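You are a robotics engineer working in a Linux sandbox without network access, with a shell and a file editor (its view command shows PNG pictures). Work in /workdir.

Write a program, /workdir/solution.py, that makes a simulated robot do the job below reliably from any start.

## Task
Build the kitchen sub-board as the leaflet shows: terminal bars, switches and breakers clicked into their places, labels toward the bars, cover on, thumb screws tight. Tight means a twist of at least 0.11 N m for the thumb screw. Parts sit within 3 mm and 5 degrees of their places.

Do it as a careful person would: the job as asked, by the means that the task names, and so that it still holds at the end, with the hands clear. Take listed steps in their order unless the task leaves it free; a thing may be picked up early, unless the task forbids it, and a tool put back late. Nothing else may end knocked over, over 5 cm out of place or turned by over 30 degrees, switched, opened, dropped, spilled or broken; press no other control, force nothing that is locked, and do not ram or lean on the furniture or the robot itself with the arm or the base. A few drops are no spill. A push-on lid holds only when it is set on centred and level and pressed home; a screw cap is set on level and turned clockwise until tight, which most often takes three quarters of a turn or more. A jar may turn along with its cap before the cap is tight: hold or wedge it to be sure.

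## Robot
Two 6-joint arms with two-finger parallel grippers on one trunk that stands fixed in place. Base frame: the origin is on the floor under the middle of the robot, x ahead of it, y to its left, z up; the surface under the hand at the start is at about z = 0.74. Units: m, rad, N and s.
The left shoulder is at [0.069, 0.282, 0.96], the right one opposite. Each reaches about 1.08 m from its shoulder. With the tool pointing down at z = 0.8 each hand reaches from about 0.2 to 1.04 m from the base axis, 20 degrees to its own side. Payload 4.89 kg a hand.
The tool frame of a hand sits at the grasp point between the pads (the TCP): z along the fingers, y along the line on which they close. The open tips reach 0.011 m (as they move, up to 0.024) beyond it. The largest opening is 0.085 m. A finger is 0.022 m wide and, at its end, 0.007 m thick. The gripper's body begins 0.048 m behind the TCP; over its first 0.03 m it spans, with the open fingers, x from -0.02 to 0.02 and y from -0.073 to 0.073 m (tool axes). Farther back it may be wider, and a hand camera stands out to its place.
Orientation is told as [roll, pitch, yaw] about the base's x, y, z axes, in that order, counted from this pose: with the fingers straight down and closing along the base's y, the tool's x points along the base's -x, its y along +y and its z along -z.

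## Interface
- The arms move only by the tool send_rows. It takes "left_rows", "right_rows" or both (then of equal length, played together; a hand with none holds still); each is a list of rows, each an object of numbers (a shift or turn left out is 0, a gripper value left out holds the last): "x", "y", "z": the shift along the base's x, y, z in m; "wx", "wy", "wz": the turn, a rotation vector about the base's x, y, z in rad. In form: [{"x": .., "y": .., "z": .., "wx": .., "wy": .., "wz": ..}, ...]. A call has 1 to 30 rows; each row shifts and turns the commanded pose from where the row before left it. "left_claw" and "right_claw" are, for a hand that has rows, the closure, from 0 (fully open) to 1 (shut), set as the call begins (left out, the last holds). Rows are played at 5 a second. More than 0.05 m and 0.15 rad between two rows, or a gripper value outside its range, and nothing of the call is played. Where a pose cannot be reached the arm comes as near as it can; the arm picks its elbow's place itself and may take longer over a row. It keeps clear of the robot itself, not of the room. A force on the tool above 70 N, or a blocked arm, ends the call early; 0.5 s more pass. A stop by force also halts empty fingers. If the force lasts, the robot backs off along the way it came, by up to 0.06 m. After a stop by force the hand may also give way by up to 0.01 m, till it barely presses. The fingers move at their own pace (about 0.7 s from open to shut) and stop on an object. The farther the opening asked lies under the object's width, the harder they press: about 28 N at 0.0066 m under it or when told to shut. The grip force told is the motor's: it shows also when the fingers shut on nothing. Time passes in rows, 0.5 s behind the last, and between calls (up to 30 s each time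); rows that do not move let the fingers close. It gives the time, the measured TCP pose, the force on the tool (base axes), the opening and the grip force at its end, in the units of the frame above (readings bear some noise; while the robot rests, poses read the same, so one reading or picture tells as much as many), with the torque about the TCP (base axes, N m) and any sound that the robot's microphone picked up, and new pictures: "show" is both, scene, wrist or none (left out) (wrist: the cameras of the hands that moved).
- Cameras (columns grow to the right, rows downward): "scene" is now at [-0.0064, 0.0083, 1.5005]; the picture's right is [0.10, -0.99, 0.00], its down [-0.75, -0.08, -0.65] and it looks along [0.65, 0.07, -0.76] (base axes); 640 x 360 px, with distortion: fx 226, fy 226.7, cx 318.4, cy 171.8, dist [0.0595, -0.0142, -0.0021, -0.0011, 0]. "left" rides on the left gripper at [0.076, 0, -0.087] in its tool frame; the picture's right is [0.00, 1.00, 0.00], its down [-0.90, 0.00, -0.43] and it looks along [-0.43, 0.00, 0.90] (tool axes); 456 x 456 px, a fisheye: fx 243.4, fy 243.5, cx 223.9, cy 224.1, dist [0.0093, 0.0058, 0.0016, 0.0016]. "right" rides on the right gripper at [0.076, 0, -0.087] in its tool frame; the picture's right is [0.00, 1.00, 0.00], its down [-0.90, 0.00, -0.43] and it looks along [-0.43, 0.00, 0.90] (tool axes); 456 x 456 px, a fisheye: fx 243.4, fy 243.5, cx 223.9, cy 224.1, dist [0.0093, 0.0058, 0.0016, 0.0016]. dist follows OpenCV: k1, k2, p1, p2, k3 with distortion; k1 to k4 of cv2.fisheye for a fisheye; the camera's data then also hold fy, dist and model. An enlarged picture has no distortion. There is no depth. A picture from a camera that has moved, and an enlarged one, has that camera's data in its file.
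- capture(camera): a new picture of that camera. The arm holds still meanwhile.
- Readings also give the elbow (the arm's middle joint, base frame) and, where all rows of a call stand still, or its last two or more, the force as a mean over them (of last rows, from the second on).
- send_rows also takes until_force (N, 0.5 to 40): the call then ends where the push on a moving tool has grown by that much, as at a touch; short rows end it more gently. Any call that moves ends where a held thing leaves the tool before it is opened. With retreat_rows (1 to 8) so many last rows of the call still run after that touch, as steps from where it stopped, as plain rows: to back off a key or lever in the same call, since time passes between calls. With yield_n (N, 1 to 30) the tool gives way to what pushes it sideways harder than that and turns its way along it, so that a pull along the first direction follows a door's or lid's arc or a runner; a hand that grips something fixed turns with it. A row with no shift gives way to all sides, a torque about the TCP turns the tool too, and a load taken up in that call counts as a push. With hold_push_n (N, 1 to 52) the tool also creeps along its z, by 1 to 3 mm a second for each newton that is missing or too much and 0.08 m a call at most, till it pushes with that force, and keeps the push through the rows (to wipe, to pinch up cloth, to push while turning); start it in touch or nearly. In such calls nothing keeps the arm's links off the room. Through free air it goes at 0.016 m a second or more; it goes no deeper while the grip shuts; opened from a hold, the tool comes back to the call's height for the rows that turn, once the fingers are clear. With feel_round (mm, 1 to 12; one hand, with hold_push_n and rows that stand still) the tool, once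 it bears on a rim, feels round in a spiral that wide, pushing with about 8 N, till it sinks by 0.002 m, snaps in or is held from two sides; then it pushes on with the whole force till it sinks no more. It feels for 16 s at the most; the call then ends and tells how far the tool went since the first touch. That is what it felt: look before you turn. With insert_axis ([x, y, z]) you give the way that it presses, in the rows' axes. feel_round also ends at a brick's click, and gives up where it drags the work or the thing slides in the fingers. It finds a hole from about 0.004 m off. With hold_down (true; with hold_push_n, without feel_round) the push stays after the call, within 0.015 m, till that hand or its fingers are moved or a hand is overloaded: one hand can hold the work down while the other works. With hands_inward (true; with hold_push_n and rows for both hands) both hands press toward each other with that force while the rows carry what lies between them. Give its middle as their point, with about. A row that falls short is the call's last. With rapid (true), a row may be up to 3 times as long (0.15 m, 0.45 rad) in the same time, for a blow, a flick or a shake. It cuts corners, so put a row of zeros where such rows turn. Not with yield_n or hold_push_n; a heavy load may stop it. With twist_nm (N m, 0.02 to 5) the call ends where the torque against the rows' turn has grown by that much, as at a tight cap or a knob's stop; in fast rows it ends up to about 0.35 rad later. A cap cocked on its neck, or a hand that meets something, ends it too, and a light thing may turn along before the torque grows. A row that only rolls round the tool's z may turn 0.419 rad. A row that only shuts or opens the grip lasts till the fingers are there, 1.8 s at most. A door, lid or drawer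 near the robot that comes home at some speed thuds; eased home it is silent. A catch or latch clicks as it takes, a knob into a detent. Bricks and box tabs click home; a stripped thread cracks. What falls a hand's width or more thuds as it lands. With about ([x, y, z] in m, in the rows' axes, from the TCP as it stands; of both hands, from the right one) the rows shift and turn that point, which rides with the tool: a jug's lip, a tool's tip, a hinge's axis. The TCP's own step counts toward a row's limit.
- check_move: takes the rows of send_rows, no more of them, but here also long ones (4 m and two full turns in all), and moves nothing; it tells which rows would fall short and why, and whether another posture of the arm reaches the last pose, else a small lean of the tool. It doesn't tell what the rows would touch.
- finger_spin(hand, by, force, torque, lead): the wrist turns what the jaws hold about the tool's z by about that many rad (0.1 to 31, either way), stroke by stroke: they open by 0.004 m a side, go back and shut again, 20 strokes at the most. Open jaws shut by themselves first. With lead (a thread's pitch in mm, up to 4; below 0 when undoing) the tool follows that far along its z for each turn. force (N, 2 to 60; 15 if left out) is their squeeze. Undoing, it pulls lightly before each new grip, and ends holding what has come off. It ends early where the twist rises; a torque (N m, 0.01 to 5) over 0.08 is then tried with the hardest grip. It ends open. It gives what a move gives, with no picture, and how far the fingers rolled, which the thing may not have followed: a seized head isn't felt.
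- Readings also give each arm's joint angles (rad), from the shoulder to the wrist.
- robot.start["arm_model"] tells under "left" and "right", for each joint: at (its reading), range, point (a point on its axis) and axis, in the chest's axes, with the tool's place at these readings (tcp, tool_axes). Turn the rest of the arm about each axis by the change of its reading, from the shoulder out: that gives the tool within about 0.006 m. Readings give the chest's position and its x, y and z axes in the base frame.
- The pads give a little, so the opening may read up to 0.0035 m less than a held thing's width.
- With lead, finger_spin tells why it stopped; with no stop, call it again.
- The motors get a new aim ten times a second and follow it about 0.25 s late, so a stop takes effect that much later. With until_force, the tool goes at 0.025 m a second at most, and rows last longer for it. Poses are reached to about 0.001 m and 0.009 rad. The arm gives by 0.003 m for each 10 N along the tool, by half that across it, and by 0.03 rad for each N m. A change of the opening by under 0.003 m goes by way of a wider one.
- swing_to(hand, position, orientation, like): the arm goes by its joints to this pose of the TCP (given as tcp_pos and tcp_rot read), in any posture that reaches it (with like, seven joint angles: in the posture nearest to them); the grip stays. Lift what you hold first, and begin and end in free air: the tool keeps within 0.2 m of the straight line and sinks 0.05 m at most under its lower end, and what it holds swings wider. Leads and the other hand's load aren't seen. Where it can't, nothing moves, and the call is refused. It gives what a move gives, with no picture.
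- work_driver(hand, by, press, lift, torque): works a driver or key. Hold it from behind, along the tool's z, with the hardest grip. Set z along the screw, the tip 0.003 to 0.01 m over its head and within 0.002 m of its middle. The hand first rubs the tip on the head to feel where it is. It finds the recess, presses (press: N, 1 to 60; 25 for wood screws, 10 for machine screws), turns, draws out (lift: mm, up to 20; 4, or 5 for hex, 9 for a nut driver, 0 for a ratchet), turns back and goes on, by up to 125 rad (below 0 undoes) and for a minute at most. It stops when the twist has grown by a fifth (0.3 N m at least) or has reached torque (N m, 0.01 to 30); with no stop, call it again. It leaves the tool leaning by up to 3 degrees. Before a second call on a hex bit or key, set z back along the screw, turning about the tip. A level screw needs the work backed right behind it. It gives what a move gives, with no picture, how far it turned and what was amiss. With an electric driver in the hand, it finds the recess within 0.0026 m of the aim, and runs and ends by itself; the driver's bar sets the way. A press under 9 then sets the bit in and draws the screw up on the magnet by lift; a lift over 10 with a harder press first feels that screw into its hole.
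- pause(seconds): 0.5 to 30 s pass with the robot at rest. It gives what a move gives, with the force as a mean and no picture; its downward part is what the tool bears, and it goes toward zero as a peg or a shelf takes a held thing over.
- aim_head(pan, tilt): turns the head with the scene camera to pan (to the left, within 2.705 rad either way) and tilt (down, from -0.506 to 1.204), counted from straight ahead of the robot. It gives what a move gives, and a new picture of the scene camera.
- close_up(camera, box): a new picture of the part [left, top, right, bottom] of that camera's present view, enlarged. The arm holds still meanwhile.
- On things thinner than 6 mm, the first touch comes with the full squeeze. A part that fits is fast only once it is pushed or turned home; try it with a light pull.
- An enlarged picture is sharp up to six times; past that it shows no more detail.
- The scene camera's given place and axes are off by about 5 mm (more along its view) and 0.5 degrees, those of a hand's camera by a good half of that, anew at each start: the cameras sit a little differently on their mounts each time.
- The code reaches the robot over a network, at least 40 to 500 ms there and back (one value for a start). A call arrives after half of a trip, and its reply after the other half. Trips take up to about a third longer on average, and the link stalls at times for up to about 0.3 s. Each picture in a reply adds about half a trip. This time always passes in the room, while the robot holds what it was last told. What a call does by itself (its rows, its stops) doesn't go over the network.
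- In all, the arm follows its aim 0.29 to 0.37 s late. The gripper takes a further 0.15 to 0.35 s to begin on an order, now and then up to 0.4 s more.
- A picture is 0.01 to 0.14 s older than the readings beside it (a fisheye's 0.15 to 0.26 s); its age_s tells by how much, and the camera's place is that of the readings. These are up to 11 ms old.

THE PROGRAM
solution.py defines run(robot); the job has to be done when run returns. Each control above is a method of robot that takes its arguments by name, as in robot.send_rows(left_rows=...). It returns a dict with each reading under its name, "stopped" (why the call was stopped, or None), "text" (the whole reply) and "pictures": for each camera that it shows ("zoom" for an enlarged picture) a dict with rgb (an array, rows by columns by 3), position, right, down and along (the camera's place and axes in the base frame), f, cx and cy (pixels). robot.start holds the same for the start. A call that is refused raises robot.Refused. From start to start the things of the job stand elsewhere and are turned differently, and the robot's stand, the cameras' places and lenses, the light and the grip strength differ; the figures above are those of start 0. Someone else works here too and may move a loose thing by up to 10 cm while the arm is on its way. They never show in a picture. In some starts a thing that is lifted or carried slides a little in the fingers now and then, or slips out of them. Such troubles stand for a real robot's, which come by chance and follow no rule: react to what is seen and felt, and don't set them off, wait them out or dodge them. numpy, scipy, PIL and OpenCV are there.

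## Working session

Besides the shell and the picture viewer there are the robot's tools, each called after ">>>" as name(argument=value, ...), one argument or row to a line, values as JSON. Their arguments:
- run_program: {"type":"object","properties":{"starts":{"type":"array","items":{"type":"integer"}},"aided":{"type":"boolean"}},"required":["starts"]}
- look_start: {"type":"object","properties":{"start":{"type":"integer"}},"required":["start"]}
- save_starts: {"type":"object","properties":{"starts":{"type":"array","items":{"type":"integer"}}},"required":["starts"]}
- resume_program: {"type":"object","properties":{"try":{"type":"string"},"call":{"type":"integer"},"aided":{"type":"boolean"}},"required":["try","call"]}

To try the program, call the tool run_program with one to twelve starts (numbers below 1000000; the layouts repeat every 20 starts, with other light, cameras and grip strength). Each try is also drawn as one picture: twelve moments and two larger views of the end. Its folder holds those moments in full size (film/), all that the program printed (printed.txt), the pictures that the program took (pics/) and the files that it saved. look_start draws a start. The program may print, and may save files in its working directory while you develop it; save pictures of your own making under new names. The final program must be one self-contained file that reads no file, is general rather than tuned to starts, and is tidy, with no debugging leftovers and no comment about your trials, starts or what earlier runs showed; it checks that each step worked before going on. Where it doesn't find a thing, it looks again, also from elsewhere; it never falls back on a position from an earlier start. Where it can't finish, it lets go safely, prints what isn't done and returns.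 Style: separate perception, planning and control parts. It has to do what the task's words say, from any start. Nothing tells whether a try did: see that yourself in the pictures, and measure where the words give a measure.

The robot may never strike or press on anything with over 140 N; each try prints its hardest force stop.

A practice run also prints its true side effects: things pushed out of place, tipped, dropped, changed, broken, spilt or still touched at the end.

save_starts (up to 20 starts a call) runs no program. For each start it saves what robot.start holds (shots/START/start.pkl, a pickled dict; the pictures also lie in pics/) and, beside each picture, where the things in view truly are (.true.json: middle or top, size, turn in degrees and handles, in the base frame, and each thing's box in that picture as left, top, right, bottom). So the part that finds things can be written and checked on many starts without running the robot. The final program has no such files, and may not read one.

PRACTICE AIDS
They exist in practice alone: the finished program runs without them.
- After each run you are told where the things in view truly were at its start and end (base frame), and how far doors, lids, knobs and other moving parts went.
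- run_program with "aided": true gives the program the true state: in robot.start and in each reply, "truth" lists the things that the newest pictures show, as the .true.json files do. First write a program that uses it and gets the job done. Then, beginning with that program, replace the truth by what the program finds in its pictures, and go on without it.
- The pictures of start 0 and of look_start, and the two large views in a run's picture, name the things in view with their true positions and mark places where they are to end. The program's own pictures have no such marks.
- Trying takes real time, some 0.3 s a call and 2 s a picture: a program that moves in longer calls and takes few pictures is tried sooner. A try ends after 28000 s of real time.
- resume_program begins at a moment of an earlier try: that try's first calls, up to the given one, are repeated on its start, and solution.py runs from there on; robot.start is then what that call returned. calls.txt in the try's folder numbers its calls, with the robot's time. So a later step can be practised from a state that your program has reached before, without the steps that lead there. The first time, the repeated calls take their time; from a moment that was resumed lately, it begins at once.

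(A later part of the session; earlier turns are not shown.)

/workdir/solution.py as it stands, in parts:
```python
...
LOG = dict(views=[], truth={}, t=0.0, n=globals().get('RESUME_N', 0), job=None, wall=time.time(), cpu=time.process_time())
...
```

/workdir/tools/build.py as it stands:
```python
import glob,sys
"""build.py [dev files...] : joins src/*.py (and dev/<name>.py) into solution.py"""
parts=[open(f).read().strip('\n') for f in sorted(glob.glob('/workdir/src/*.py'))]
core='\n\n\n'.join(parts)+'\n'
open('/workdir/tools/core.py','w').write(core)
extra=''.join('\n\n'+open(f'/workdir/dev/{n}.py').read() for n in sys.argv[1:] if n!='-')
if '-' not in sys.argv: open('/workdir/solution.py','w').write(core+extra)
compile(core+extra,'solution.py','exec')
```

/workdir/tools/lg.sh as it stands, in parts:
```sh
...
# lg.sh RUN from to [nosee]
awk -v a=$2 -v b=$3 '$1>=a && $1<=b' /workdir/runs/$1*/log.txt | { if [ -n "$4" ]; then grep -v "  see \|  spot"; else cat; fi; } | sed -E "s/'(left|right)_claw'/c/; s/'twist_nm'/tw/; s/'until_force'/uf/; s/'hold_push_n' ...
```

>>> run_program(
  starts=[863,866,868,871,873,876],
  aided=true,
)

```text
start 863: the program ran to its end; ended at 1371 s after 650 calls; force stops 0; side effects: none; picture: runs/035_start863/film.png
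truly, at the start (base frame, m): sub-board back box middle [0.627, -0.033, 0.775], turned -110.0 degrees; sub-board cover middle [0.592, 0.28, 0.776], turned 104.0 degrees; red main switch middle [0.721, -0.443, 0.787], turned 157.0 degrees; grey trip switch middle [0.533, -0.464, 0.787], turned 75.0 degrees; purple hob breaker middle [0.585, -0.36, 0.787], turned -85.0 degrees; orange oven breaker middle [0.719, -0.286, 0.787], turned -85.0 degrees; teal socket breaker middle [0.591, -0.422, 0.787], turned -85.0 degrees; yellow light breaker middle [0.725, -0.348, 0.787], turned -85.0 degrees; blue terminal bar middle [0.812, 0.206, 0.761], turned 3.0 degrees; green terminal bar middle [0.844, 0.281, 0.758], turned -136.0 degrees; thumb screw middle [0.753, 0.441, 0.754], turned -177.0 degrees; thumb screw middle [0.872, 0.207, 0.754], turned 101.0 degrees; sub-board parts board middle [0.655, -0.354, 0.744], turned -85.0 degrees; sub-board parts board middle [0.675, 0.275, 0.753], turned -90.0 degrees
truly, at the end (base frame, m): sub-board back box middle [0.628, -0.033, 0.775], turned -110.0 degrees; sub-board cover middle [0.629, -0.033, 0.802], turned -110.0 degrees; red main switch middle [0.633, 0.022, 0.802], turned -110.0 degrees; grey trip switch middle [0.621, -0.011, 0.802], turned -110.0 degrees; purple hob breaker middle [0.612, -0.036, 0.802], turned -110.0 degrees; orange oven breaker middle [0.606, -0.053, 0.802], turned -110.0 degrees; teal socket breaker middle [0.6, -0.07, 0.803], turned -110.0 degrees; yellow light breaker middle [0.594, -0.087, 0.802], turned -110.0 degrees; blue terminal bar middle [0.694, -0.013, 0.777], turned -110.0 degrees; green terminal bar middle [0.665, -0.092, 0.777], turned 70.0 degrees; thumb screw middle [0.648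, 0.062, 0.814], turned 140.0 degrees; thumb screw middle [0.582, -0.118, 0.814], turned 26.0 degrees; blue hinge carton middle [0.58, -0.88, 0.749], turned 86.0 degrees
truly, parts that move: brown spares box tuck flap turns from 90 (shut) to 0 (open) degrees: -0 at the start, -0 to -0 on the way, -0 at the end; brown spares box left lid wing turns from 90 (shut) to 0 (open) degrees: 0 at the start, 0 to 0 on the way, 0 at the end; brown spares box lid turns from 90 (shut) to 0 (open) degrees: -0 at the start, -0 to -0 on the way, -0 at the end; brown spares box left back ear turns from 90 (shut) to 0 (open) degrees: 0 at the start, 0 to 0 on the way, 0 at the end
fitting the light breaker: it slipped in the fingers
The first thumb screw is tight at 0.22 N m.
The second thumb screw is tight at 0.19 N m.
The sub-board is built.

start 866: the program ran to its end; ended at 1071 s after 518 calls; force stops 0; side effects: none; picture: runs/035_start866/film.png
truly, at the start (base frame, m): sub-board back box middle [0.554, 0.074, 0.775], turned -80.0 degrees; sub-board cover middle [0.557, 0.389, 0.776], turned -16.0 degrees; red main switch middle [0.624, -0.405, 0.784], turned 28.0 degrees; grey trip switch middle [0.684, -0.14, 0.787], turned -86.0 degrees; purple hob breaker middle [0.597, -0.256, 0.787], turned -88.0 degrees; orange oven breaker middle [0.735, -0.19, 0.787], turned -88.0 degrees; teal socket breaker middle [0.598, -0.318, 0.787], turned -88.0 degrees; yellow light breaker middle [0.736, -0.252, 0.787], turned -88.0 degrees; blue terminal bar middle [0.786, 0.235, 0.76], turned 67.0 degrees; green terminal bar middle [0.901, 0.493, 0.752], turned -71.0 degrees; thumb screw middle [0.771, 0.361, 0.763], turned 69.0 degrees; thumb screw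 middle [0.873, 0.324, 0.754], turned -133.0 degrees; sub-board parts board middle [0.661, 0.365, 0.753], turned -90.0 degrees; sub-board parts board middle [0.666, -0.254, 0.744], turned -88.0 degrees
truly, at the end (base frame, m): sub-board back box middle [0.554, 0.074, 0.775], turned -80.0 degrees; sub-board cover middle [0.555, 0.074, 0.802], turned -80.0 degrees; red main switch middle [0.531, 0.125, 0.802], turned -80.0 degrees; grey trip switch middle [0.537, 0.09, 0.802], turned -80.0 degrees; purple hob breaker middle [0.542, 0.063, 0.802], turned -80.0 degrees; orange oven breaker middle [0.545, 0.046, 0.802], turned -80.0 degrees; teal socket breaker middle [0.548, 0.028, 0.802], turned -80.0 degrees; yellow light breaker middle [0.551, 0.01, 0.802], turned -81.0 degrees; blue terminal bar middle [0.601, 0.125, 0.777], turned -80.0 degrees; thumb screw middle [0.556, -0.023, 0.814], turned 62.0 degrees; thumb screw middle [0.524, 0.166, 0.814], turned 64.0 degrees; blue hinge carton middle [0.58, -0.78, 0.749], turned 86.0 degrees
truly, parts that move: brown spares box tuck flap turns from 90 (shut) to 0 (open) degrees: -0 at the start, -0 to -0 on the way, -0 at the end; brown spares box left lid wing turns from 90 (shut) to 0 (open) degrees: 0 at the start, 0 to 0 on the way, 0 at the end; brown spares box lid turns from 90 (shut) to 0 (open) degrees: -0 at the start, -0 to -0 on the way, -0 at the end; brown spares box left back ear turns from 90 (shut) to 0 (open) degrees: 0 at the start, 0 to 0 on the way, 0 at the end
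The first thumb screw is tight at 0.20 N m.
The second thumb screw is tight at 0.24 N m.
The sub-board is built.

start 868: the program ran to its end; ended at 1135 s after 556 calls; force stops 0; side effects: none; picture: runs/035_start868/film.png
truly, at the start (base frame, m): sub-board back box middle [0.585, 0.093, 0.775], turned -90.0 degrees; sub-board cover middle [0.505, 0.453, 0.776], turned 18.0 degrees; red main switch middle [0.451, -0.116, 0.784], turned 17.0 degrees; grey trip switch middle [0.73, -0.392, 0.758], turned 123.0 degrees; purple hob breaker middle [0.539, -0.193, 0.787], turned -93.0 degrees; orange oven breaker middle [0.682, -0.138, 0.787], turned -93.0 degrees; teal socket breaker middle [0.536, -0.254, 0.787], turned -93.0 degrees; yellow light breaker middle [0.679, -0.2, 0.787], turned -93.0 degrees; blue terminal bar middle [0.901, 0.374, 0.752], turned 121.0 degrees; green terminal bar middle [0.876, 0.562, 0.752], turned -179.0 degrees; thumb screw middle [0.525, 0.282, 0.754], turned -14.0 degrees; thumb screw middle [0.693, 0.604, 0.754], turned -44.0 degrees; sub-board parts board middle [0.609, -0.196, 0.744], turned -93.0 degrees; sub-board parts board middle [0.625, 0.425, 0.753], turned -90.0 degrees; brown spares box tuck flap middle [0.86, -0.468, 0.741], turned to -0.0 degrees (shut 90.0, open 0.0); sub-board leaflet middle [0.91, 0.093, 0.873], turned -84.0 degrees
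truly, at the end (base frame, m): sub-board back box middle [0.583, 0.094, 0.775], turned -90.0 degrees; sub-board cover middle [0.584, 0.095, 0.802], turned -90.0 degrees; red main switch middle [0.569, 0.148, 0.802], turned -90.0 degrees; grey trip switch middle [0.569, 0.112, 0.802], turned -90.0 degrees; purple hob breaker middle [0.569, 0.085, 0.802], turned -90.0 degrees; orange oven breaker middle [0.569, 0.067, 0.802], turned -90.0 degrees; teal socket breaker middle [0.569, 0.049, 0.802], turned -90.0 degrees; yellow light breaker middle [0.569, 0.031, 0.802], turned -90.0 degrees; blue terminal bar middle [0.638, 0.135, 0.777], turned 90.0 degrees; thumb screw middle [0.569, 0.19, 0.814], turned 169.0 degrees; thumb screw middle [0.569, -0.002, 0.814], turned -157.0 degrees; blue hinge carton middle [0.53, -0.73, 0.749], turned 86.0 degrees; brown spares box left inner wall middle [0.651, -0.755, 0.741], turned to 0.0 degrees (shut 90.0, open 0.0)
truly, parts that move: brown spares box tuck flap turns from 90 (shut) to 0 (open) degrees: -0 at the start, -0 to -0 on the way, -0 at the end; brown spares box left inner wall turns from 90 (shut) to 0 (open) degrees: 0 at the start, 0 to 0 on the way, 0 at the end; brown spares box lid turns from 90 (shut) to 0 (open) degrees: -0 at the start, -0 to -0 on the way, -0 at the end; brown spares box left lid wing turns from 90 (shut) to 0 (open) degrees: 0 at the start, 0 to 0 on the way, 0 at the end; brown spares box left back ear turns from 90 (shut) to 0 (open) degrees: 0 at the start, 0 to 0 on the way, 0 at the end
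The first thumb screw is tight at 0.23 N m.
The second thumb screw is tight at 0.23 N m.
The sub-board is built.

start 871: the program ran to its end; ended at 1140 s after 526 calls; force stops 0; side effects: none; picture: runs/035_start871/film.png
truly, at the start (base frame, m): sub-board back box middle [0.58, -0.03, 0.775], turned -90.0 degrees; sub-board cover middle [0.567, 0.275, 0.776], turned -90.0 degrees; red main switch middle [0.722, -0.421, 0.787], turned -109.0 degrees; grey trip switch middle [0.553, -0.22, 0.787], turned 104.0 degrees; purple hob breaker middle [0.555, -0.335, 0.787], turned -90.0 degrees; orange oven breaker middle [0.695, -0.273, 0.787], turned -90.0 degrees; teal socket breaker middle [0.555, -0.397, 0.787], turned -90.0 degrees; yellow light breaker middle [0.695, -0.335, 0.787], turned -90.0 degrees; blue terminal bar middle [0.917, 0.214, 0.752], turned -63.0 degrees; green terminal bar middle [0.846, 0.226, 0.752], turned -148.0 degrees; thumb screw middle [0.718, 0.419, 0.754], turned -127.0 degrees; thumb screw middle [0.662, 0.124, 0.754], turned 1.0 degrees; sub-board parts board middle [0.625, 0.275, 0.753], turned -90.0 degrees; sub-board parts board middle [0.625, -0.335, 0.744], turned -90.0 degrees; sub-board leaflet middle [0.91, -0.055, 0.873], turned -95.0 degrees
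truly, at the end (base frame, m): sub-board back box middle [0.58, -0.031, 0.775], turned -90.0 degrees; sub-board cover middle [0.581, -0.031, 0.802], turned -90.0 degrees; red main switch middle [0.566, 0.024, 0.802], turned -90.0 degrees; grey trip switch middle [0.566, -0.012, 0.802], turned -90.0 degrees; purple hob breaker middle [0.566, -0.039, 0.802], turned -90.0 degrees; orange oven breaker middle [0.566, -0.057, 0.802], turned -90.0 degrees; teal socket breaker middle [0.566, -0.075, 0.802], turned -90.0 degrees; yellow light breaker middle [0.566, -0.093, 0.802], turned -90.0 degrees; blue terminal bar middle [0.635, 0.012, 0.777], turned -90.0 degrees; green terminal bar middle [0.635, -0.072, 0.777], turned 90.0 degrees; thumb screw middle [0.566, -0.127, 0.814], turned 46.0 degrees; thumb screw middle [0.566, 0.065, 0.814], turned 11.0 degrees; blue hinge carton middle [0.53, -0.88, 0.749], turned 86.0 degrees
truly, parts that move: brown spares box tuck flap turns from 90 (shut) to 0 (open) degrees: -0 at the start, -0 to -0 on the way, -0 at the end; brown spares box lid turns from 90 (shut) to 0 (open) degrees: -0 at the start, -0 to -0 on the way, -0 at the end; brown spares box left lid wing turns from 90 (shut) to 0 (open) degrees: 0 at the start, 0 to 0 on the way, 0 at the end
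fitting the cover: it slipped in the fingers
The first thumb screw is tight at 0.18 N m.
The second thumb screw is tight at 0.23 N m.
The sub-board is built.

start 873: the program ran to its end; ended at 1168 s after 532 calls; force stops 0; side effects: none; picture: runs/035_start873/film.png
truly, at the start (base frame, m): sub-board back box middle [0.553, 0.068, 0.775], turned 179.0 degrees; sub-board cover middle [0.496, 0.415, 0.775], turned -62.0 degrees; red main switch middle [0.589, -0.137, 0.787], turned 71.0 degrees; grey trip switch middle [0.801, -0.299, 0.778], turned 0.0 degrees; purple hob breaker middle [0.555, -0.235, 0.787], turned -90.0 degrees; orange oven breaker middle [0.695, -0.173, 0.787], turned -90.0 degrees; teal socket breaker middle [0.555, -0.297, 0.787], turned -90.0 degrees; yellow light breaker middle [0.695, -0.235, 0.787], turned -90.0 degrees; blue terminal bar middle [0.425, 0.226, 0.752], turned -13.0 degrees; green terminal bar middle [0.715, 0.28, 0.761], turned 77.0 degrees; thumb screw middle [0.674, 0.441, 0.763], turned -64.0 degrees; thumb screw middle [0.524, 0.233, 0.754], turned 176.0 degrees; sub-board parts board middle [0.625, 0.375, 0.753], turned -90.0 degrees; sub-board parts board middle [0.625, -0.235, 0.744], turned -90.0 degrees; sub-board leaflet middle [0.92, 0.036, 0.873], turned -87.0 degrees; brown spares box left lid wing middle [0.739, -0.609, 0.741], turned to 0.0 degrees (shut 90.0, open 0.0)
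truly, at the end (base frame, m): sub-board back box middle [0.553, 0.068, 0.775], turned 179.0 degrees; sub-board cover middle [0.554, 0.067, 0.802], turned 179.0 degrees; red main switch middle [0.607, 0.081, 0.802], turned 179.0 degrees; grey trip switch middle [0.571, 0.082, 0.802], turned 179.0 degrees; purple hob breaker middle [0.545, 0.082, 0.802], turned 179.0 degrees; orange oven breaker middle [0.527, 0.083, 0.802], turned 179.0 degrees; teal socket breaker middle [0.509, 0.083, 0.802], turned 179.0 degrees; yellow light breaker middle [0.49, 0.083, 0.802], turned 179.0 degrees; blue terminal bar middle [0.594, 0.012, 0.777], turned -1.0 degrees; green terminal bar middle [0.51, 0.014, 0.777], turned -1.0 degrees; thumb screw middle [0.457, 0.084, 0.814], turned -146.0 degrees; thumb screw middle [0.649, 0.08, 0.814], turned 108.0 degrees; blue hinge carton middle [0.53, -0.78, 0.749], turned 86.0 degrees; brown spares box left inner wall middle [0.651, -0.805, 0.741], turned to 0.0 degrees (shut 90.0, open 0.0)
truly, parts that move: brown spares box left lid wing turns from 90 (shut) to 0 (open) degrees: 0 at the start, 0 to 0 on the way, 0 at the end; brown spares box left inner wall turns from 90 (shut) to 0 (open) degrees: 0 at the start, 0 to 0 on the way, 0 at the end; brown spares box tuck flap turns from 90 (shut) to 0 (open) degrees: -0 at the start, -0 to -0 on the way, -0 at the end; brown spares box lid turns from 90 (shut) to 0 (open) degrees: -0 at the start, -0 to -0 on the way, -0 at the end
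The first thumb screw is tight at 0.18 N m.
The second thumb screw is tight at 0.18 N m.
The sub-board is built.

start 876: the program ran to its end; ended at 1369 s after 623 calls; force stops 0; side effects: none; picture: runs/035_start876/film.png
truly, at the start (base frame, m): sub-board back box middle [0.577, 0.061, 0.775], turned -88.0 degrees; sub-board cover middle [0.452, 0.427, 0.775], turned -67.0 degrees; red main switch middle [0.547, -0.374, 0.784], turned 38.0 degrees; grey trip switch middle [0.442, -0.311, 0.784], turned 123.0 degrees; purple hob breaker middle [0.547, -0.229, 0.787], turned -92.0 degrees; orange oven breaker middle [0.689, -0.172, 0.787], turned -92.0 degrees; teal socket breaker middle [0.545, -0.291, 0.787], turned -92.0 degrees; yellow light breaker middle [0.687, -0.234, 0.787], turned -92.0 degrees; blue terminal bar middle [0.73, 0.47, 0.761], turned 92.0 degrees; green terminal bar middle [0.61, 0.521, 0.761], turned -139.0 degrees; thumb screw middle [0.705, 0.156, 0.754], turned -24.0 degrees; thumb screw middle [0.523, 0.251, 0.754], turned -160.0 degrees; sub-board parts board middle [0.617, -0.232, 0.744], turned -92.0 degrees; brown spares box tuck flap middle [0.86, -0.518, 0.741], turned to -0.0 degrees (shut 90.0, open 0.0); spares box leaflet middle [1.05, -0.362, 0.873], turned 0.0 degrees; sub-board parts board middle [0.605, 0.402, 0.753], turned -82.0 degrees
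truly, at the end (base frame, m): sub-board back box middle [0.576, 0.061, 0.775], turned -88.0 degrees; sub-board cover middle [0.577, 0.061, 0.802], turned -88.0 degrees; red main switch middle [0.56, 0.115, 0.802], turned -88.0 degrees; grey trip switch middle [0.561, 0.079, 0.802], turned -88.0 degrees; purple hob breaker middle [0.562, 0.052, 0.802], turned -88.0 degrees; orange oven breaker middle [0.563, 0.034, 0.802], turned -88.0 degrees; teal socket breaker middle [0.564, 0.016, 0.802], turned -88.0 degrees; yellow light breaker middle [0.564, -0.002, 0.802], turned -88.0 degrees; blue terminal bar middle [0.629, 0.105, 0.777], turned -88.0 degrees; green terminal bar middle [0.632, 0.021, 0.777], turned 92.0 degrees; thumb screw middle [0.565, -0.035, 0.814], turned -102.0 degrees; thumb screw middle [0.558, 0.157, 0.814], turned 135.0 degrees; blue hinge carton middle [0.53, -0.78, 0.749], turned 86.0 degrees; brown spares box left inner wall middle [0.651, -0.805, 0.741], turned to 0.0 degrees (shut 90.0, open 0.0)
truly, parts that move: brown spares box tuck flap turns from 90 (shut) to 0 (open) degrees: -0 at the start, -0 to -0 on the way, -0 at the end; brown spares box left inner wall turns from 90 (shut) to 0 (open) degrees: 0 at the start, 0 to 0 on the way, 0 at the end; brown spares box lid turns from 90 (shut) to 0 (open) degrees: -0 at the start, -0 to -0 on the way, -0 at the end; brown spares box left lid wing turns from 90 (shut) to 0 (open) degrees: 0 at the start, 0 to 0 on the way, 0 at the end; brown spares box left back ear turns from 90 (shut) to 0 (open) degrees: 0 at the start, 0 to 0 on the way, 0 at the end
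fitting the main switch: it slipped in the fingers
fitting the oven breaker: it slipped in the fingers
The first thumb screw is tight at 0.19 N m.
The second thumb screw is tight at 0.20 N m.
The sub-board is built.
```

```bash
cd /workdir; for d in runs/03[2345]*; do echo -n "$d snaps $(grep -c ' snap' $d/log.txt) pops $(grep -c ' pop' $d/log.txt) other: "; grep -oE "(thud|crack|click|clink|[a-z]+)$" $d/log.txt | grep -E "thud|crack|click|clink" | sort | uniq -c | tr '\n' ' '; echo " pushes $(grep -c ' push ' $d/log.txt)"; done; awk '/== fitting the socket/{p=1} /== fitting the cover/{p=0} p' runs/035_start863/log.txt | sed -E "s/'(left|right)_claw'/c/; s/'until_force'/uf/; s/F changed by as much as was asked; t/STOP/; s/ +/ /g; s/ Tz [-0-9.]+//" | cut -c1-135 | head -120
```

```text
runs/032_start821 snaps 8 pops 0 other:  pushes 43
runs/032_start824 snaps 8 pops 0 other:       1 thud  pushes 13
runs/032_start829 snaps 0 pops 0 other:  pushes 0
runs/032_start832 snaps 8 pops 0 other:  pushes 11
runs/032_start837 snaps 8 pops 0 other:  pushes 11
runs/033_start845 snaps 8 pops 0 other:  pushes 11
runs/033_start849 snaps 8 pops 0 other:  pushes 13
runs/033_start850 snaps 8 pops 0 other:  pushes 11
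runs/033_start854 snaps 8 pops 0 other:       1 thud  pushes 12
runs/033_start858 snaps 8 pops 0 other:  pushes 11
runs/034_start840 snaps 8 pops 0 other:  pushes 11
runs/034_start842 snaps 8 pops 0 other:       1 thud  pushes 11
runs/034_start847 snaps 8 pops 0 other:       2 thud  pushes 16
runs/034_start855 snaps 8 pops 0 other:       1 thud  pushes 11
runs/034_start859 snaps 8 pops 0 other:  pushes 13
runs/035_start863 snaps 8 pops 0 other:  pushes 15
runs/035_start866 snaps 8 pops 0 other:  pushes 12
runs/035_start868 snaps 8 pops 0 other:  pushes 17
runs/035_start871 snaps 8 pops 0 other:  pushes 12
runs/035_start873 snaps 8 pops 0 other:  pushes 11
runs/035_start876 snaps 8 pops 0 other:  pushes 17
207 465 == fitting the socket breaker
207 465 plan right seat w45/59 tcp [6 0 68] z [0.00 0.00 -1.00] lean 0.01/0.00 roll 1.9/0.9 1s
209 470 see socket br v75 e0.95 c0.74 s1.0 [590.8 -421.6 786.2] y-84.8 t0.4 | true d[-0.2 0.4 -0.8] y-85 t0
211 472 see socket br v76 e0.91 c0.78 s1.0 [590.7 -421.6 786.0] y-84.9 t0.4 | true d[-0.3 0.4 -1.0] y-85 t0
212 473 r 2 {uf: 4} [592.1 -427.3 849.6] F [-0 1 1] w59.9 g0 
213 475 r 7 {uf: 4} [593.1 -427.8 816.6] F [-0 -0 -0] w59.9 g0 
214 477 r 3 {c: 1.0} [593.1 -427.8 816.7] F [0 1 0] w44.7 g34 
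215 479 r 6 {uf: 8} [591.7 -427.5 841.6] F [0 0 -1] w44.7 g34 
217 483 see socket br v77 e0.92 c0.72 s0.8 [597.4 -69.9 901.9] y-109.9 t0.4 | true d[0.4 1.1 -2.1] y-110 t1
217 483 held True [-0.6 0.7 0.9] [2 6 3]
218 483 see back box v78 e0.81 c0.59 s0.5 [628.1 -32.5 775.3] y-109.9 t0.0 | true d[0.1 0.5 0.3] y-110 t0
220 490 r 18 {uf: 4} [598.3 -79.9 843.5] F [0 0 0] w44.7 g33 
221 490 see socket br v79 e0.94 c0.63 s0.8 [600.3 -73.2 812.2] y-109.8 t0.6 | true d[0.3 0.8 -1.8] y-110 t1
221 490 held True [0.3 0.6 -0.5] [-6 -1 -2]
222 490 see back box v80 e0.85 c0.57 s0.5 [627.9 -32.3 775.1] y-109.9 t0.0 | true d[-0.1 0.7 0.1] y-110 t0
223 492 r 2 {uf: 4} [598.7 -76.3 841.4] F [0 -0 -1] w44.7 g33 
224 494 r 9 {uf: 22} [597.7 -76.5 832.1] F [-3 1 0] w44.7 g34 7: STOPh snap
224 494 pressed -0.1 [-0.2 -0.9 -0.1]
224 494 push True [-0.3 0.4 -0.1 1.8 6.8 3.2]
225 496 r 2 {c: 0.42} [599.1 -78.2 831.9] F [0 1 -0] w49.9 g0 
227 499 r 2 {c: 0.29} [602.0 -75.7 870.6] F [1 -0 1] w59.8 g0 
228 499 see back box v81 e0.83 c0.61 s0.7 [628.1 -32.4 775.3] y-109.9 t0.0 | true d[0.1 0.6 0.3] y-110 t0
228 499 see socket br v81 e0.91 c0.61 s1.0 [600.2 -70.0 801.4] y-109.9 t0.9 | true d[0.2 1.0 -1.6] y-110 t1
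228 499 JOIN socket breaker [-0.3 -0.0 0.0 -16.6 2.5 -0.2]
228 499 == fitting the light breaker
228 499 plan right seat w45/59 tcp [6 0 68] z [0.00 0.00 -1.00] lean 0.00/0.00 roll 1.8/0.9 1s
230 504 see light bre v82 e0.82 c0.70 s1.0 [724.8 -347.9 786.9] y-84.9 t0.2 | true d[-0.2 0.1 -0.1] y-85 t0
232 506 see light bre v83 e0.96 c0.76 s1.0 [724.7 -347.5 786.1] y-84.6 t0.3 | true d[-0.3 0.5 -0.9] y-85 t0
233 508 r 2 {uf: 4} [725.8 -354.6 848.8] F [0 -0 0] w59.8 g0 
234 510 r 7 {uf: 4} [724.1 -353.7 816.1] F [1 -1 -1] w59.8 g0 
235 511 r 3 {c: 1.0} [724.1 -353.7 816.3] F [0 -0 0] w45.5 g34 
236 513 r 6 {uf: 8} [724.8 -354.0 840.8] F [0 -0 -1] w45.5 g33 
237 516 r 13 {} [670.6 -248.0 929.2] F [2 -2 -2] w0.2 g26 8: the held thing left the tool; the com 
237 516 !! insert it slipped in the fingers
237 516 RECOVER 
240 526 l 2 {c: 0.0} [576.6 219.3 1085.6] F [0 -0 0] w85.4 g0 
250 546 r 2 {c: 0.0} [580.1 -115.9 1091.3] F [-0 0 0] w84.9 g0 
257 556 see cover v***** e0.91 c0.77 s1.0 [592.9 279.5 778.1] y103.6 t0.7 | true d[0.9 -0.5 2.1] y104 t0
257 556 see back box v***** e0.69 c0.59 s1.0 [628.4 -33.1 775.8] y-109.9 t0.0 | true d[0.4 -0.1 0.8] y-110 t0
257 556 FIND light breaker
263 571 spot light bre [710 -415] v92-94 e0.88 c0.82 s1.0 [702.2 -390.2 758.3] y95.7 t90.4 | true d[1.2 1.8 0.3] y-74 t90 2s
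263 571 see first thu v**** e0.89 c0.66 s1.0 [753.8 440.1 753.6] y24.8 t0.0 | true d[0.8 -0.9 -0.4] y-177 t0
263 571 see second th v****** e0.77 c0.51 s1.0 [872.5 206.1 754.3] y25.8 t0.1 | true d[0.5 -0.9 0.3] y101 t0
269 585 see back box v*** e0.74 c0.65 s1.0 [628.5 -32.7 775.3] y-109.9 t0.0 | true d[0.5 0.3 0.3] y-110 t0
269 585 JOIN blue terminal bar [-0.0 -0.0 0.0 0.0 0.0 0.0]
269 585 JOIN green terminal bar [0.0 -0.0 0.0 0.0 0.0 0.0]
269 585 JOIN main switch [-0.0 -0.0 0.0 0.0 0.0 0.0]
269 585 JOIN trip switch [-0.0 -0.0 0.0 0.0 0.0 0.0]
269 585 JOIN hob breaker [0.0 -0.0 0.0 0.0 0.0 0.0]
269 585 JOIN oven breaker [-0.0 -0.0 0.0 0.0 0.0 0.0]
269 585 JOIN socket breaker [0.0 -0.0 0.0 0.0 0.0 0.0]
269 585 recovered; loose ['light', 'cover', 'first', 'secon']
269 585 == fitting the light breaker
269 585 plan right DOWN at [560 -293 748] w45/59 tcp [-18 0 69] z [0.71 0.00 -0.71] lean 0.79/0.79 roll -0.7/-0.6 1s
271 595 r 2 {c: 0.31} [718.6 -438.2 877.1] F [0 -1 0] w58.9 g0 
272 595 see light bre v98 e0.77 c0.87 s1.0 [702.3 -390.6 757.4] y-60.4 t88.7 | true d[1.3 1.4 -0.6] y-74 t90
274 597 see light bre v99 e0.88 c0.82 s1.0 [702.3 -390.6 757.0] y-59.4 t88.8 | true d[1.3 1.4 -1.0] y-74 t90
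275 599 r 2 {uf: 4} [716.3 -434.1 790.9] F [-0 0 -1] w58.9 g0 
276 601 r 5 {uf: 4} [711.7 -419.7 777.2] F [0 0 -0] w58.9 g0 
277 603 r 3 {c: 1.0} [711.8 -419.9 777.3] F [-0 -0 -1] w44.5 g33 
278 605 r 6 {uf: 8} [711.6 -420.4 801.4] F [0 0 -0] w44.5 g34 
278 605 SET_DOWN 
280 607 see light bre v100 e0.92 c0.91 s0.9 [703.8 -389.8 872.7] y61.2 t90.4 | true d[0.8 0.2 -1.3] y-75 t90
280 607 held True [0.5 0.6 -0.6] [3 28 -3]
282 616 r 7 {uf: 3} [541.7 -283.6 817.6] F [-0 1 -0] w44.5 g34 7: STOPh 
283 618 r 2 {c: 0.42} [541.7 -283.6 817.6] F [1 0 1] w50.5 g0 
284 619 plan right seat w45/59 tcp [6 0 68] z [0.00 0.00 -1.00] lean 0.00/0.00 roll 2.6/0.9 1s
287 631 r 2 {c: 0.31} [565.1 -295.0 887.3] F [-0 1 -0] w59.2 g0 
288 631 see light bre v101 e0.88 c0.76 s1.0 [559.3 -293.2 786.6] y-30.1 t0.1 | true d[0.3 -0.2 -0.4] y-30 t0
290 633 see light bre v102 e0.96 c0.76 s1.0 [559.2 -293.1 786.2] y-30.2 t0.1 | true d[0.2 -0.1 -0.8] y-30 t0
291 635 r 2 {uf: 4} [564.7 -295.5 849.6] F [-2 -0 1] w59.2 g0 
292 637 r 7 {uf: 4} [565.1 -294.8 816.4] F [0 -2 -0] w59.2 g0 
293 639 r 3 {c: 1.0} [564.9 -294.8 816.6] F [0 0 -1] w45.0 g34 
294 641 r 6 {uf: 8} [565.0 -295.6 840.5] F [0 0 -2] w45.0 g34 
296 646 see light bre v103 e0.84 c0.65 s0.8 [595.0 -84.1 902.9] y-109.9 t0.7 | true d[1.0 0.9 -2.1] y-110 t0
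296 646 held True [-0.9 0.4 1.3] [6 10 -1]
297 646 see back box v104 e0.80 c0.55 s0.5 [628.4 -32.7 775.3] y-109.9 t0.0 | true d[0.4 0.3 0.3] y-110 t0
299 654 r 19 {uf: 4} [590.5 -96.5 843.2] F [0 -0 -0] w45.0 g34 
300 654 see light bre v105 e0.82 c0.62 s0.8 [592.9 -89.0 811.7] y-109.9 t0.4 | true d[0.9 2.0 -2.3] y-110 t1
300 654 held True [0.1 0.3 -0.1] [-2 5 1]
301 654 see back box v106 e0.69 c0.61 s0.4 [627.9 -32.2 775.3] y-110.0 t0.0 | true d[-0.1 0.8 0.3] y-110 t0
302 656 r 2 {uf: 4} [592.4 -93.9 842.7] F [1 0 -1] w45.0 g34 
303 658 r 9 {uf: 22} [591.5 -93.6 831.9] F [-4 0 -1] w45.0 g34 8: STOPh snap
303 658 pressed -1.0 [-0.4 -0.6 -1.0]
303 658 push True [-0.1 0.5 -1.0 0.5 5.0 1.9]
304 660 r 2 {c: 0.42} [591.5 -93.6 831.9] F [-1 -0 0] w50.1 g0 
306 663 r 2 {c: 0.29} [589.3 -93.1 869.9] F [0 -0 0] w60.4 g0 
307 663 see back box v107 e0.71 c0.63 s0.7 [628.0 -32.3 775.1] y-109.9 t0.0 | true d[0.0 0.7 0.1] y-110 t0
307 663 see light bre v107 e0.89 c0.61 s1.0 [593.9 -86.5 801.2] y-110.1 t0.5 | true d[0.9 0.5 -0.8] y-110 t1
307 663 JOIN light breaker [-0.4 -0.0 0.0 -9.6 -1.2 -3.5]
```

```bash
cd /workdir; python tools/build.py; python -c "import solution"; md5sum solution.py; cp solution.py tools/final_036.py; grep -c "LOG\|pickle\|truth" solution.py; tail -15 solution.py
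```

```text
7bd8c1fb479887fc65f4d40558d2100a  solution.py
0
                self.park(hand)
        except Setback as setback:
            print(f"taking the hands away: {setback}")


def run(robot):
    job = Job(robot)
    try:
        job.build()
    except (Setback, robot.Refused) as reason:
        print(f"Given up: {reason}")
    finally:
        job.withdraw()
    undone = [what for what, *_ in job.steps_left()]
    print("Not done: " + "; ".join(undone) if undone else "The sub-board is built.")
```

>>> run_program(
  starts=[1000,1001,1002,1003,1004],
)

```text
start 1000: the program ran to its end; ended at 1291 s after 578 calls; force stops 0; side effects: none; picture: runs/036_start1000/film.png
truly, at the start (base frame, m): sub-board back box middle [0.681, 0.075, 0.775], turned 96.0 degrees; sub-board cover middle [0.54, 0.423, 0.775], turned 5.0 degrees; red main switch middle [0.721, -0.328, 0.787], turned 98.0 degrees; grey trip switch middle [0.887, -0.251, 0.76], turned 98.0 degrees; purple hob breaker middle [0.591, -0.219, 0.787], turned -92.0 degrees; orange oven breaker middle [0.734, -0.163, 0.787], turned -92.0 degrees; teal socket breaker middle [0.589, -0.281, 0.787], turned -92.0 degrees; yellow light breaker middle [0.731, -0.225, 0.787], turned -92.0 degrees; blue terminal bar middle [0.863, 0.373, 0.752], turned 20.0 degrees; green terminal bar middle [0.825, 0.558, 0.752], turned 63.0 degrees; thumb screw middle [0.804, 0.474, 0.763], turned -64.0 degrees; thumb screw middle [0.795, 0.437, 0.763], turned -86.0 degrees; sub-board parts board middle [0.661, -0.222, 0.744], turned -92.0 degrees; sub-board parts board middle [0.675, 0.375, 0.753], turned -90.0 degrees; sub-board leaflet middle [0.964, 0.067, 0.873], turned -93.0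 degrees
truly, at the end (base frame, m): sub-board back box middle [0.68, 0.075, 0.775], turned 96.0 degrees; sub-board cover middle [0.679, 0.076, 0.802], turned 96.0 degrees; red main switch middle [0.7, 0.023, 0.802], turned 96.0 degrees; grey trip switch middle [0.696, 0.059, 0.802], turned 96.0 degrees; purple hob breaker middle [0.693, 0.086, 0.802], turned 96.0 degrees; orange oven breaker middle [0.691, 0.104, 0.802], turned 96.0 degrees; teal socket breaker middle [0.69, 0.121, 0.802], turned 96.0 degrees; yellow light breaker middle [0.688, 0.139, 0.802], turned 96.0 degrees; blue terminal bar middle [0.63, 0.027, 0.777], turned -84.0 degrees; green terminal bar middle [0.621, 0.111, 0.777], turned -84.0 degrees; thumb screw middle [0.684, 0.172, 0.814], turned -140.0 degrees; thumb screw middle [0.705, -0.019, 0.814], turned 170.0 degrees; blue hinge carton middle [0.58, -0.78, 0.749], turned 86.0 degrees
truly, parts that move: brown spares box tuck flap turns from 90 (shut) to 0 (open) degrees: -0 at the start, -0 to -0 on the way, -0 at the end; brown spares box left lid wing turns from 90 (shut) to 0 (open) degrees: 0 at the start, 0 to 0 on the way, 0 at the end; brown spares box lid turns from 90 (shut) to 0 (open) degrees: -0 at the start, -0 to -0 on the way, -0 at the end
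The first thumb screw is tight at 0.19 N m.
The second thumb screw is tight at 0.18 N m.
The sub-board is built.

start 1001: the program ran to its end; ended at 1335 s after 599 calls; force stops 0; side effects: none; picture: runs/036_start1001/film.png
truly, at the start (base frame, m): sub-board back box middle [0.609, 0.065, 0.775], turned 26.0 degrees; sub-board cover middle [0.547, 0.36, 0.776], turned 97.0 degrees; red main switch middle [0.686, -0.41, 0.778], turned 122.0 degrees; grey trip switch middle [0.77, -0.419, 0.758], turned -101.0 degrees; purple hob breaker middle [0.605, -0.235, 0.787], turned -90.0 degrees; orange oven breaker middle [0.745, -0.173, 0.787], turned -90.0 degrees; teal socket breaker middle [0.605, -0.297, 0.787], turned -90.0 degrees; yellow light breaker middle [0.745, -0.235, 0.787], turned -90.0 degrees; blue terminal bar middle [0.932, 0.499, 0.752], turned -31.0 degrees; green terminal bar middle [0.681, 0.548, 0.752], turned 125.0 degrees; thumb screw middle [0.874, 0.421, 0.754], turned -20.0 degrees; thumb screw middle [0.735, 0.324, 0.763], turned 46.0 degrees; sub-board parts board middle [0.675, 0.375, 0.753], turned -90.0 degrees; sub-board parts board middle [0.675, -0.235, 0.744], turned -90.0 degrees
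truly, at the end (base frame, m): sub-board back box middle [0.608, 0.066, 0.775], turned 27.0 degrees; sub-board cover middle [0.609, 0.067, 0.802], turned 27.0 degrees; red main switch middle [0.567, 0.029, 0.802], turned 27.0 degrees; grey trip switch middle [0.599, 0.045, 0.802], turned 27.0 degrees; purple hob breaker middle [0.623, 0.058, 0.802], turned 27.0 degrees; orange oven breaker middle [0.639, 0.066, 0.802], turned 27.0 degrees; teal socket breaker middle [0.655, 0.073, 0.802], turned 27.0 degrees; yellow light breaker middle [0.671, 0.081, 0.802], turned 27.0 degrees; green terminal bar middle [0.621, 0.134, 0.777], turned -153.0 degrees; thumb screw middle [0.7, 0.096, 0.814], turned -110.0 degrees; thumb screw middle [0.529, 0.01, 0.814], turned -18.0 degrees; blue hinge carton middle [0.58, -0.78, 0.749], turned 86.0 degrees
truly, parts that move: brown spares box tuck flap turns from 90 (shut) to 0 (open) degrees: -0 at the start, -0 to -0 on the way, -0 at the end; brown spares box left lid wing turns from 90 (shut) to 0 (open) degrees: 0 at the start, 0 to 0 on the way, 0 at the end; brown spares box lid turns from 90 (shut) to 0 (open) degrees: -0 at the start, -0 to -0 on the way, -0 at the end; brown spares box left back ear turns from 90 (shut) to 0 (open) degrees: 0 at the start, 0 to 0 on the way, 0 at the end
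fitting the trip switch: it slipped in the fingers
fitting the second thumb screw: it is not seen in its seat
The first thumb screw is tight at 0.23 N m.
The second thumb screw is tight at 0.20 N m.
The sub-board is built.

start 1002: the program ran to its end; ended at 1174 s after 512 calls; force stops 0; side effects: none; picture: runs/036_start1002/film.png
truly, at the start (base frame, m): sub-board back box middle [0.528, 0.126, 0.775], turned -164.0 degrees; sub-board cover middle [0.567, 0.425, 0.776], turned -90.0 degrees; red main switch middle [0.602, -0.35, 0.783], turned 133.0 degrees; grey trip switch middle [0.396, -0.226, 0.758], turned 22.0 degrees; purple hob breaker middle [0.539, -0.199, 0.787], turned -90.0 degrees; orange oven breaker middle [0.68, -0.138, 0.787], turned -90.0 degrees; teal socket breaker middle [0.539, -0.261, 0.787], turned -90.0 degrees; yellow light breaker middle [0.679, -0.2, 0.787], turned -90.0 degrees; blue terminal bar middle [0.852, 0.375, 0.752], turned -84.0 degrees; green terminal bar middle [0.387, 0.304, 0.752], turned -110.0 degrees; thumb screw middle [0.74, 0.358, 0.763], turned 41.0 degrees; thumb screw middle [0.682, 0.391, 0.763], turned -13.0 degrees; sub-board parts board middle [0.625, 0.425, 0.753], turned -90.0 degrees; sub-board parts board middle [0.609, -0.199, 0.744], turned -90.0 degrees; sub-board leaflet middle [0.921, 0.084, 0.873], turned -79.0 degrees
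truly, at the end (base frame, m): sub-board back box middle [0.528, 0.126, 0.775], turned -164.0 degrees; sub-board cover middle [0.529, 0.126, 0.802], turned -164.0 degrees; red main switch middle [0.576, 0.155, 0.802], turned -164.0 degrees; grey trip switch middle [0.541, 0.145, 0.802], turned -164.0 degrees; purple hob breaker middle [0.515, 0.137, 0.802], turned -164.0 degrees; orange oven breaker middle [0.498, 0.132, 0.802], turned -164.0 degrees; teal socket breaker middle [0.481, 0.127, 0.802], turned -164.0 degrees; yellow light breaker middle [0.464, 0.122, 0.802], turned -164.0 degrees; blue terminal bar middle [0.583, 0.085, 0.777], turned 16.0 degrees; green terminal bar middle [0.503, 0.062, 0.777], turned -164.0 degrees; thumb screw middle [0.431, 0.113, 0.814], turned -15.0 degrees; thumb screw middle [0.616, 0.167, 0.814], turned -85.0 degrees; blue hinge carton middle [0.53, -0.73, 0.749], turned 86.0 degrees; brown spares box left inner wall middle [0.651, -0.755, 0.741], turned to 0.0 degrees (shut 90.0, open 0.0)
truly, parts that move: brown spares box left inner wall turns from 90 (shut) to 0 (open) degrees: 0 at the start, 0 to 0 on the way, 0 at the end; brown spares box tuck flap turns from 90 (shut) to 0 (open) degrees: -0 at the start, -0 to -0 on the way, -0 at the end; brown spares box lid turns from 90 (shut) to 0 (open) degrees: -0 at the start, -0 to -0 on the way, -0 at the end; brown spares box left lid wing turns from 90 (shut) to 0 (open) degrees: 0 at the start, 0 to 0 on the way, 0 at the end; brown spares box left back ear turns from 90 (shut) to 0 (open) degrees: 0 at the start, 0 to 0 on the way, 0 at the end
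The first thumb screw is tight at 0.20 N m.
The second thumb screw is tight at 0.20 N m.
The sub-board is built.

start 1003: the program ran to its end; ended at 1168 s after 559 calls; force stops 0; side effects: none; picture: runs/036_start1003/film.png
truly, at the start (base frame, m): sub-board back box middle [0.627, -0.033, 0.775], turned -110.0 degrees; sub-board cover middle [0.592, 0.28, 0.776], turned 104.0 degrees; red main switch middle [0.721, -0.443, 0.787], turned 157.0 degrees; grey trip switch middle [0.533, -0.464, 0.787], turned 75.0 degrees; purple hob breaker middle [0.585, -0.36, 0.787], turned -85.0 degrees; orange oven breaker middle [0.719, -0.286, 0.787], turned -85.0 degrees; teal socket breaker middle [0.591, -0.422, 0.787], turned -85.0 degrees; yellow light breaker middle [0.725, -0.348, 0.787], turned -85.0 degrees; blue terminal bar middle [0.812, 0.206, 0.761], turned 3.0 degrees; green terminal bar middle [0.844, 0.281, 0.758], turned -136.0 degrees; thumb screw middle [0.753, 0.441, 0.754], turned -177.0 degrees; thumb screw middle [0.872, 0.207, 0.754], turned 101.0 degrees; sub-board parts board middle [0.655, -0.354, 0.744], turned -85.0 degrees; sub-board parts board middle [0.675, 0.275, 0.753], turned -90.0 degrees
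truly, at the end (base frame, m): sub-board back box middle [0.627, -0.034, 0.775], turned -110.0 degrees; sub-board cover middle [0.628, -0.034, 0.802], turned -110.0 degrees; red main switch middle [0.632, 0.022, 0.802], turned -110.0 degrees; grey trip switch middle [0.62, -0.012, 0.802], turned -110.0 degrees; purple hob breaker middle [0.611, -0.037, 0.802], turned -110.0 degrees; orange oven breaker middle [0.605, -0.055, 0.802], turned -110.0 degrees; teal socket breaker middle [0.599, -0.071, 0.802], turned -110.0 degrees; yellow light breaker middle [0.593, -0.088, 0.802], turned -110.0 degrees; blue terminal bar middle [0.693, -0.013, 0.777], turned -110.0 degrees; thumb screw middle [0.581, -0.119, 0.814], turned 40.0 degrees; thumb screw middle [0.647, 0.061, 0.814], turned 22.0 degrees; blue hinge carton middle [0.58, -0.88, 0.749], turned 86.0 degrees
truly, parts that move: brown spares box tuck flap turns from 90 (shut) to 0 (open) degrees: -0 at the start, -0 to -0 on the way, -0 at the end; brown spares box left lid wing turns from 90 (shut) to 0 (open) degrees: 0 at the start, 0 to 0 on the way, 0 at the end; brown spares box lid turns from 90 (shut) to 0 (open) degrees: -0 at the start, -0 to -0 on the way, -0 at the end; brown spares box left back ear turns from 90 (shut) to 0 (open) degrees: 0 at the start, 0 to 0 on the way, 0 at the end
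The first thumb screw is tight at 0.22 N m.
The second thumb screw is tight at 0.24 N m.
The sub-board is built.

start 1004: the program ran to its end; ended at 1500 s after 574 calls; force stops 0; side effects: none; picture: runs/036_start1004/film.png
truly, at the start (base frame, m): sub-board back box middle [0.552, 0.06, 0.775], turned 12.0 degrees; sub-board cover middle [0.493, 0.388, 0.776], turned -112.0 degrees; red main switch middle [0.818, -0.167, 0.778], turned -24.0 degrees; grey trip switch middle [0.514, -0.176, 0.787], turned 137.0 degrees; purple hob breaker middle [0.547, -0.249, 0.787], turned -89.0 degrees; orange oven breaker middle [0.686, -0.185, 0.787], turned -89.0 degrees; teal socket breaker middle [0.548, -0.311, 0.787], turned -89.0 degrees; yellow light breaker middle [0.687, -0.247, 0.787], turned -89.0 degrees; blue terminal bar middle [0.84, 0.384, 0.752], turned 25.0 degrees; green terminal bar middle [0.748, 0.348, 0.761], turned -168.0 degrees; thumb screw middle [0.717, 0.197, 0.749], turned -2.0 degrees; thumb screw middle [0.808, 0.497, 0.754], turned 6.0 degrees; sub-board parts board middle [0.617, -0.248, 0.744], turned -89.0 degrees; sub-board parts board middle [0.625, 0.375, 0.753], turned -90.0 degrees; sub-board leaflet middle [0.906, 0.12, 0.873], turned -93.0 degrees
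truly, at the end (base frame, m): sub-board back box middle [0.553, 0.063, 0.775], turned 12.0 degrees; sub-board cover middle [0.553, 0.064, 0.802], turned 12.0 degrees; red main switch middle [0.504, 0.038, 0.802], turned 12.0 degrees; grey trip switch middle [0.539, 0.046, 0.802], turned 12.0 degrees; purple hob breaker middle [0.565, 0.051, 0.802], turned 12.0 degrees; orange oven breaker middle [0.583, 0.055, 0.802], turned 12.0 degrees; teal socket breaker middle [0.6, 0.059, 0.802], turned 12.0 degrees; yellow light breaker middle [0.618, 0.063, 0.802], turned 12.0 degrees; blue terminal bar middle [0.501, 0.108, 0.777], turned 12.0 degrees; green terminal bar middle [0.583, 0.126, 0.777], turned -168.0 degrees; thumb screw middle [0.462, 0.029, 0.814], turned 118.0 degrees; thumb screw middle [0.65, 0.07, 0.814], turned 71.0 degrees; blue hinge carton middle [0.53, -0.78, 0.749], turned 86.0 degrees; brown spares box left inner wall middle [0.651, -0.805, 0.741], turned to 0.0 degrees (shut 90.0, open 0.0)
truly, parts that move: brown spares box left inner wall turns from 90 (shut) to 0 (open) degrees: 0 at the start, 0 to 0 on the way, 0 at the end; brown spares box tuck flap turns from 90 (shut) to 0 (open) degrees: -0 at the start, -0 to -0 on the way, -0 at the end; brown spares box lid turns from 90 (shut) to 0 (open) degrees: -0 at the start, -0 to -0 on the way, -0 at the end; brown spares box left lid wing turns from 90 (shut) to 0 (open) degrees: 0 at the start, 0 to 0 on the way, 0 at the end
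fitting the first thumb screw: it is not seen in its seat
The first thumb screw is tight at 0.23 N m.
The second thumb screw is tight at 0.20 N m.
The sub-board is built.
```

```bash
cd /workdir && md5sum solution.py && wc -l solution.py && ls runs | tail -8
```

```text
7bd8c1fb479887fc65f4d40558d2100a  solution.py
2250 solution.py
035_start871
035_start873
035_start876
036_start1000
036_start1001
036_start1002
036_start1003
036_start1004
```

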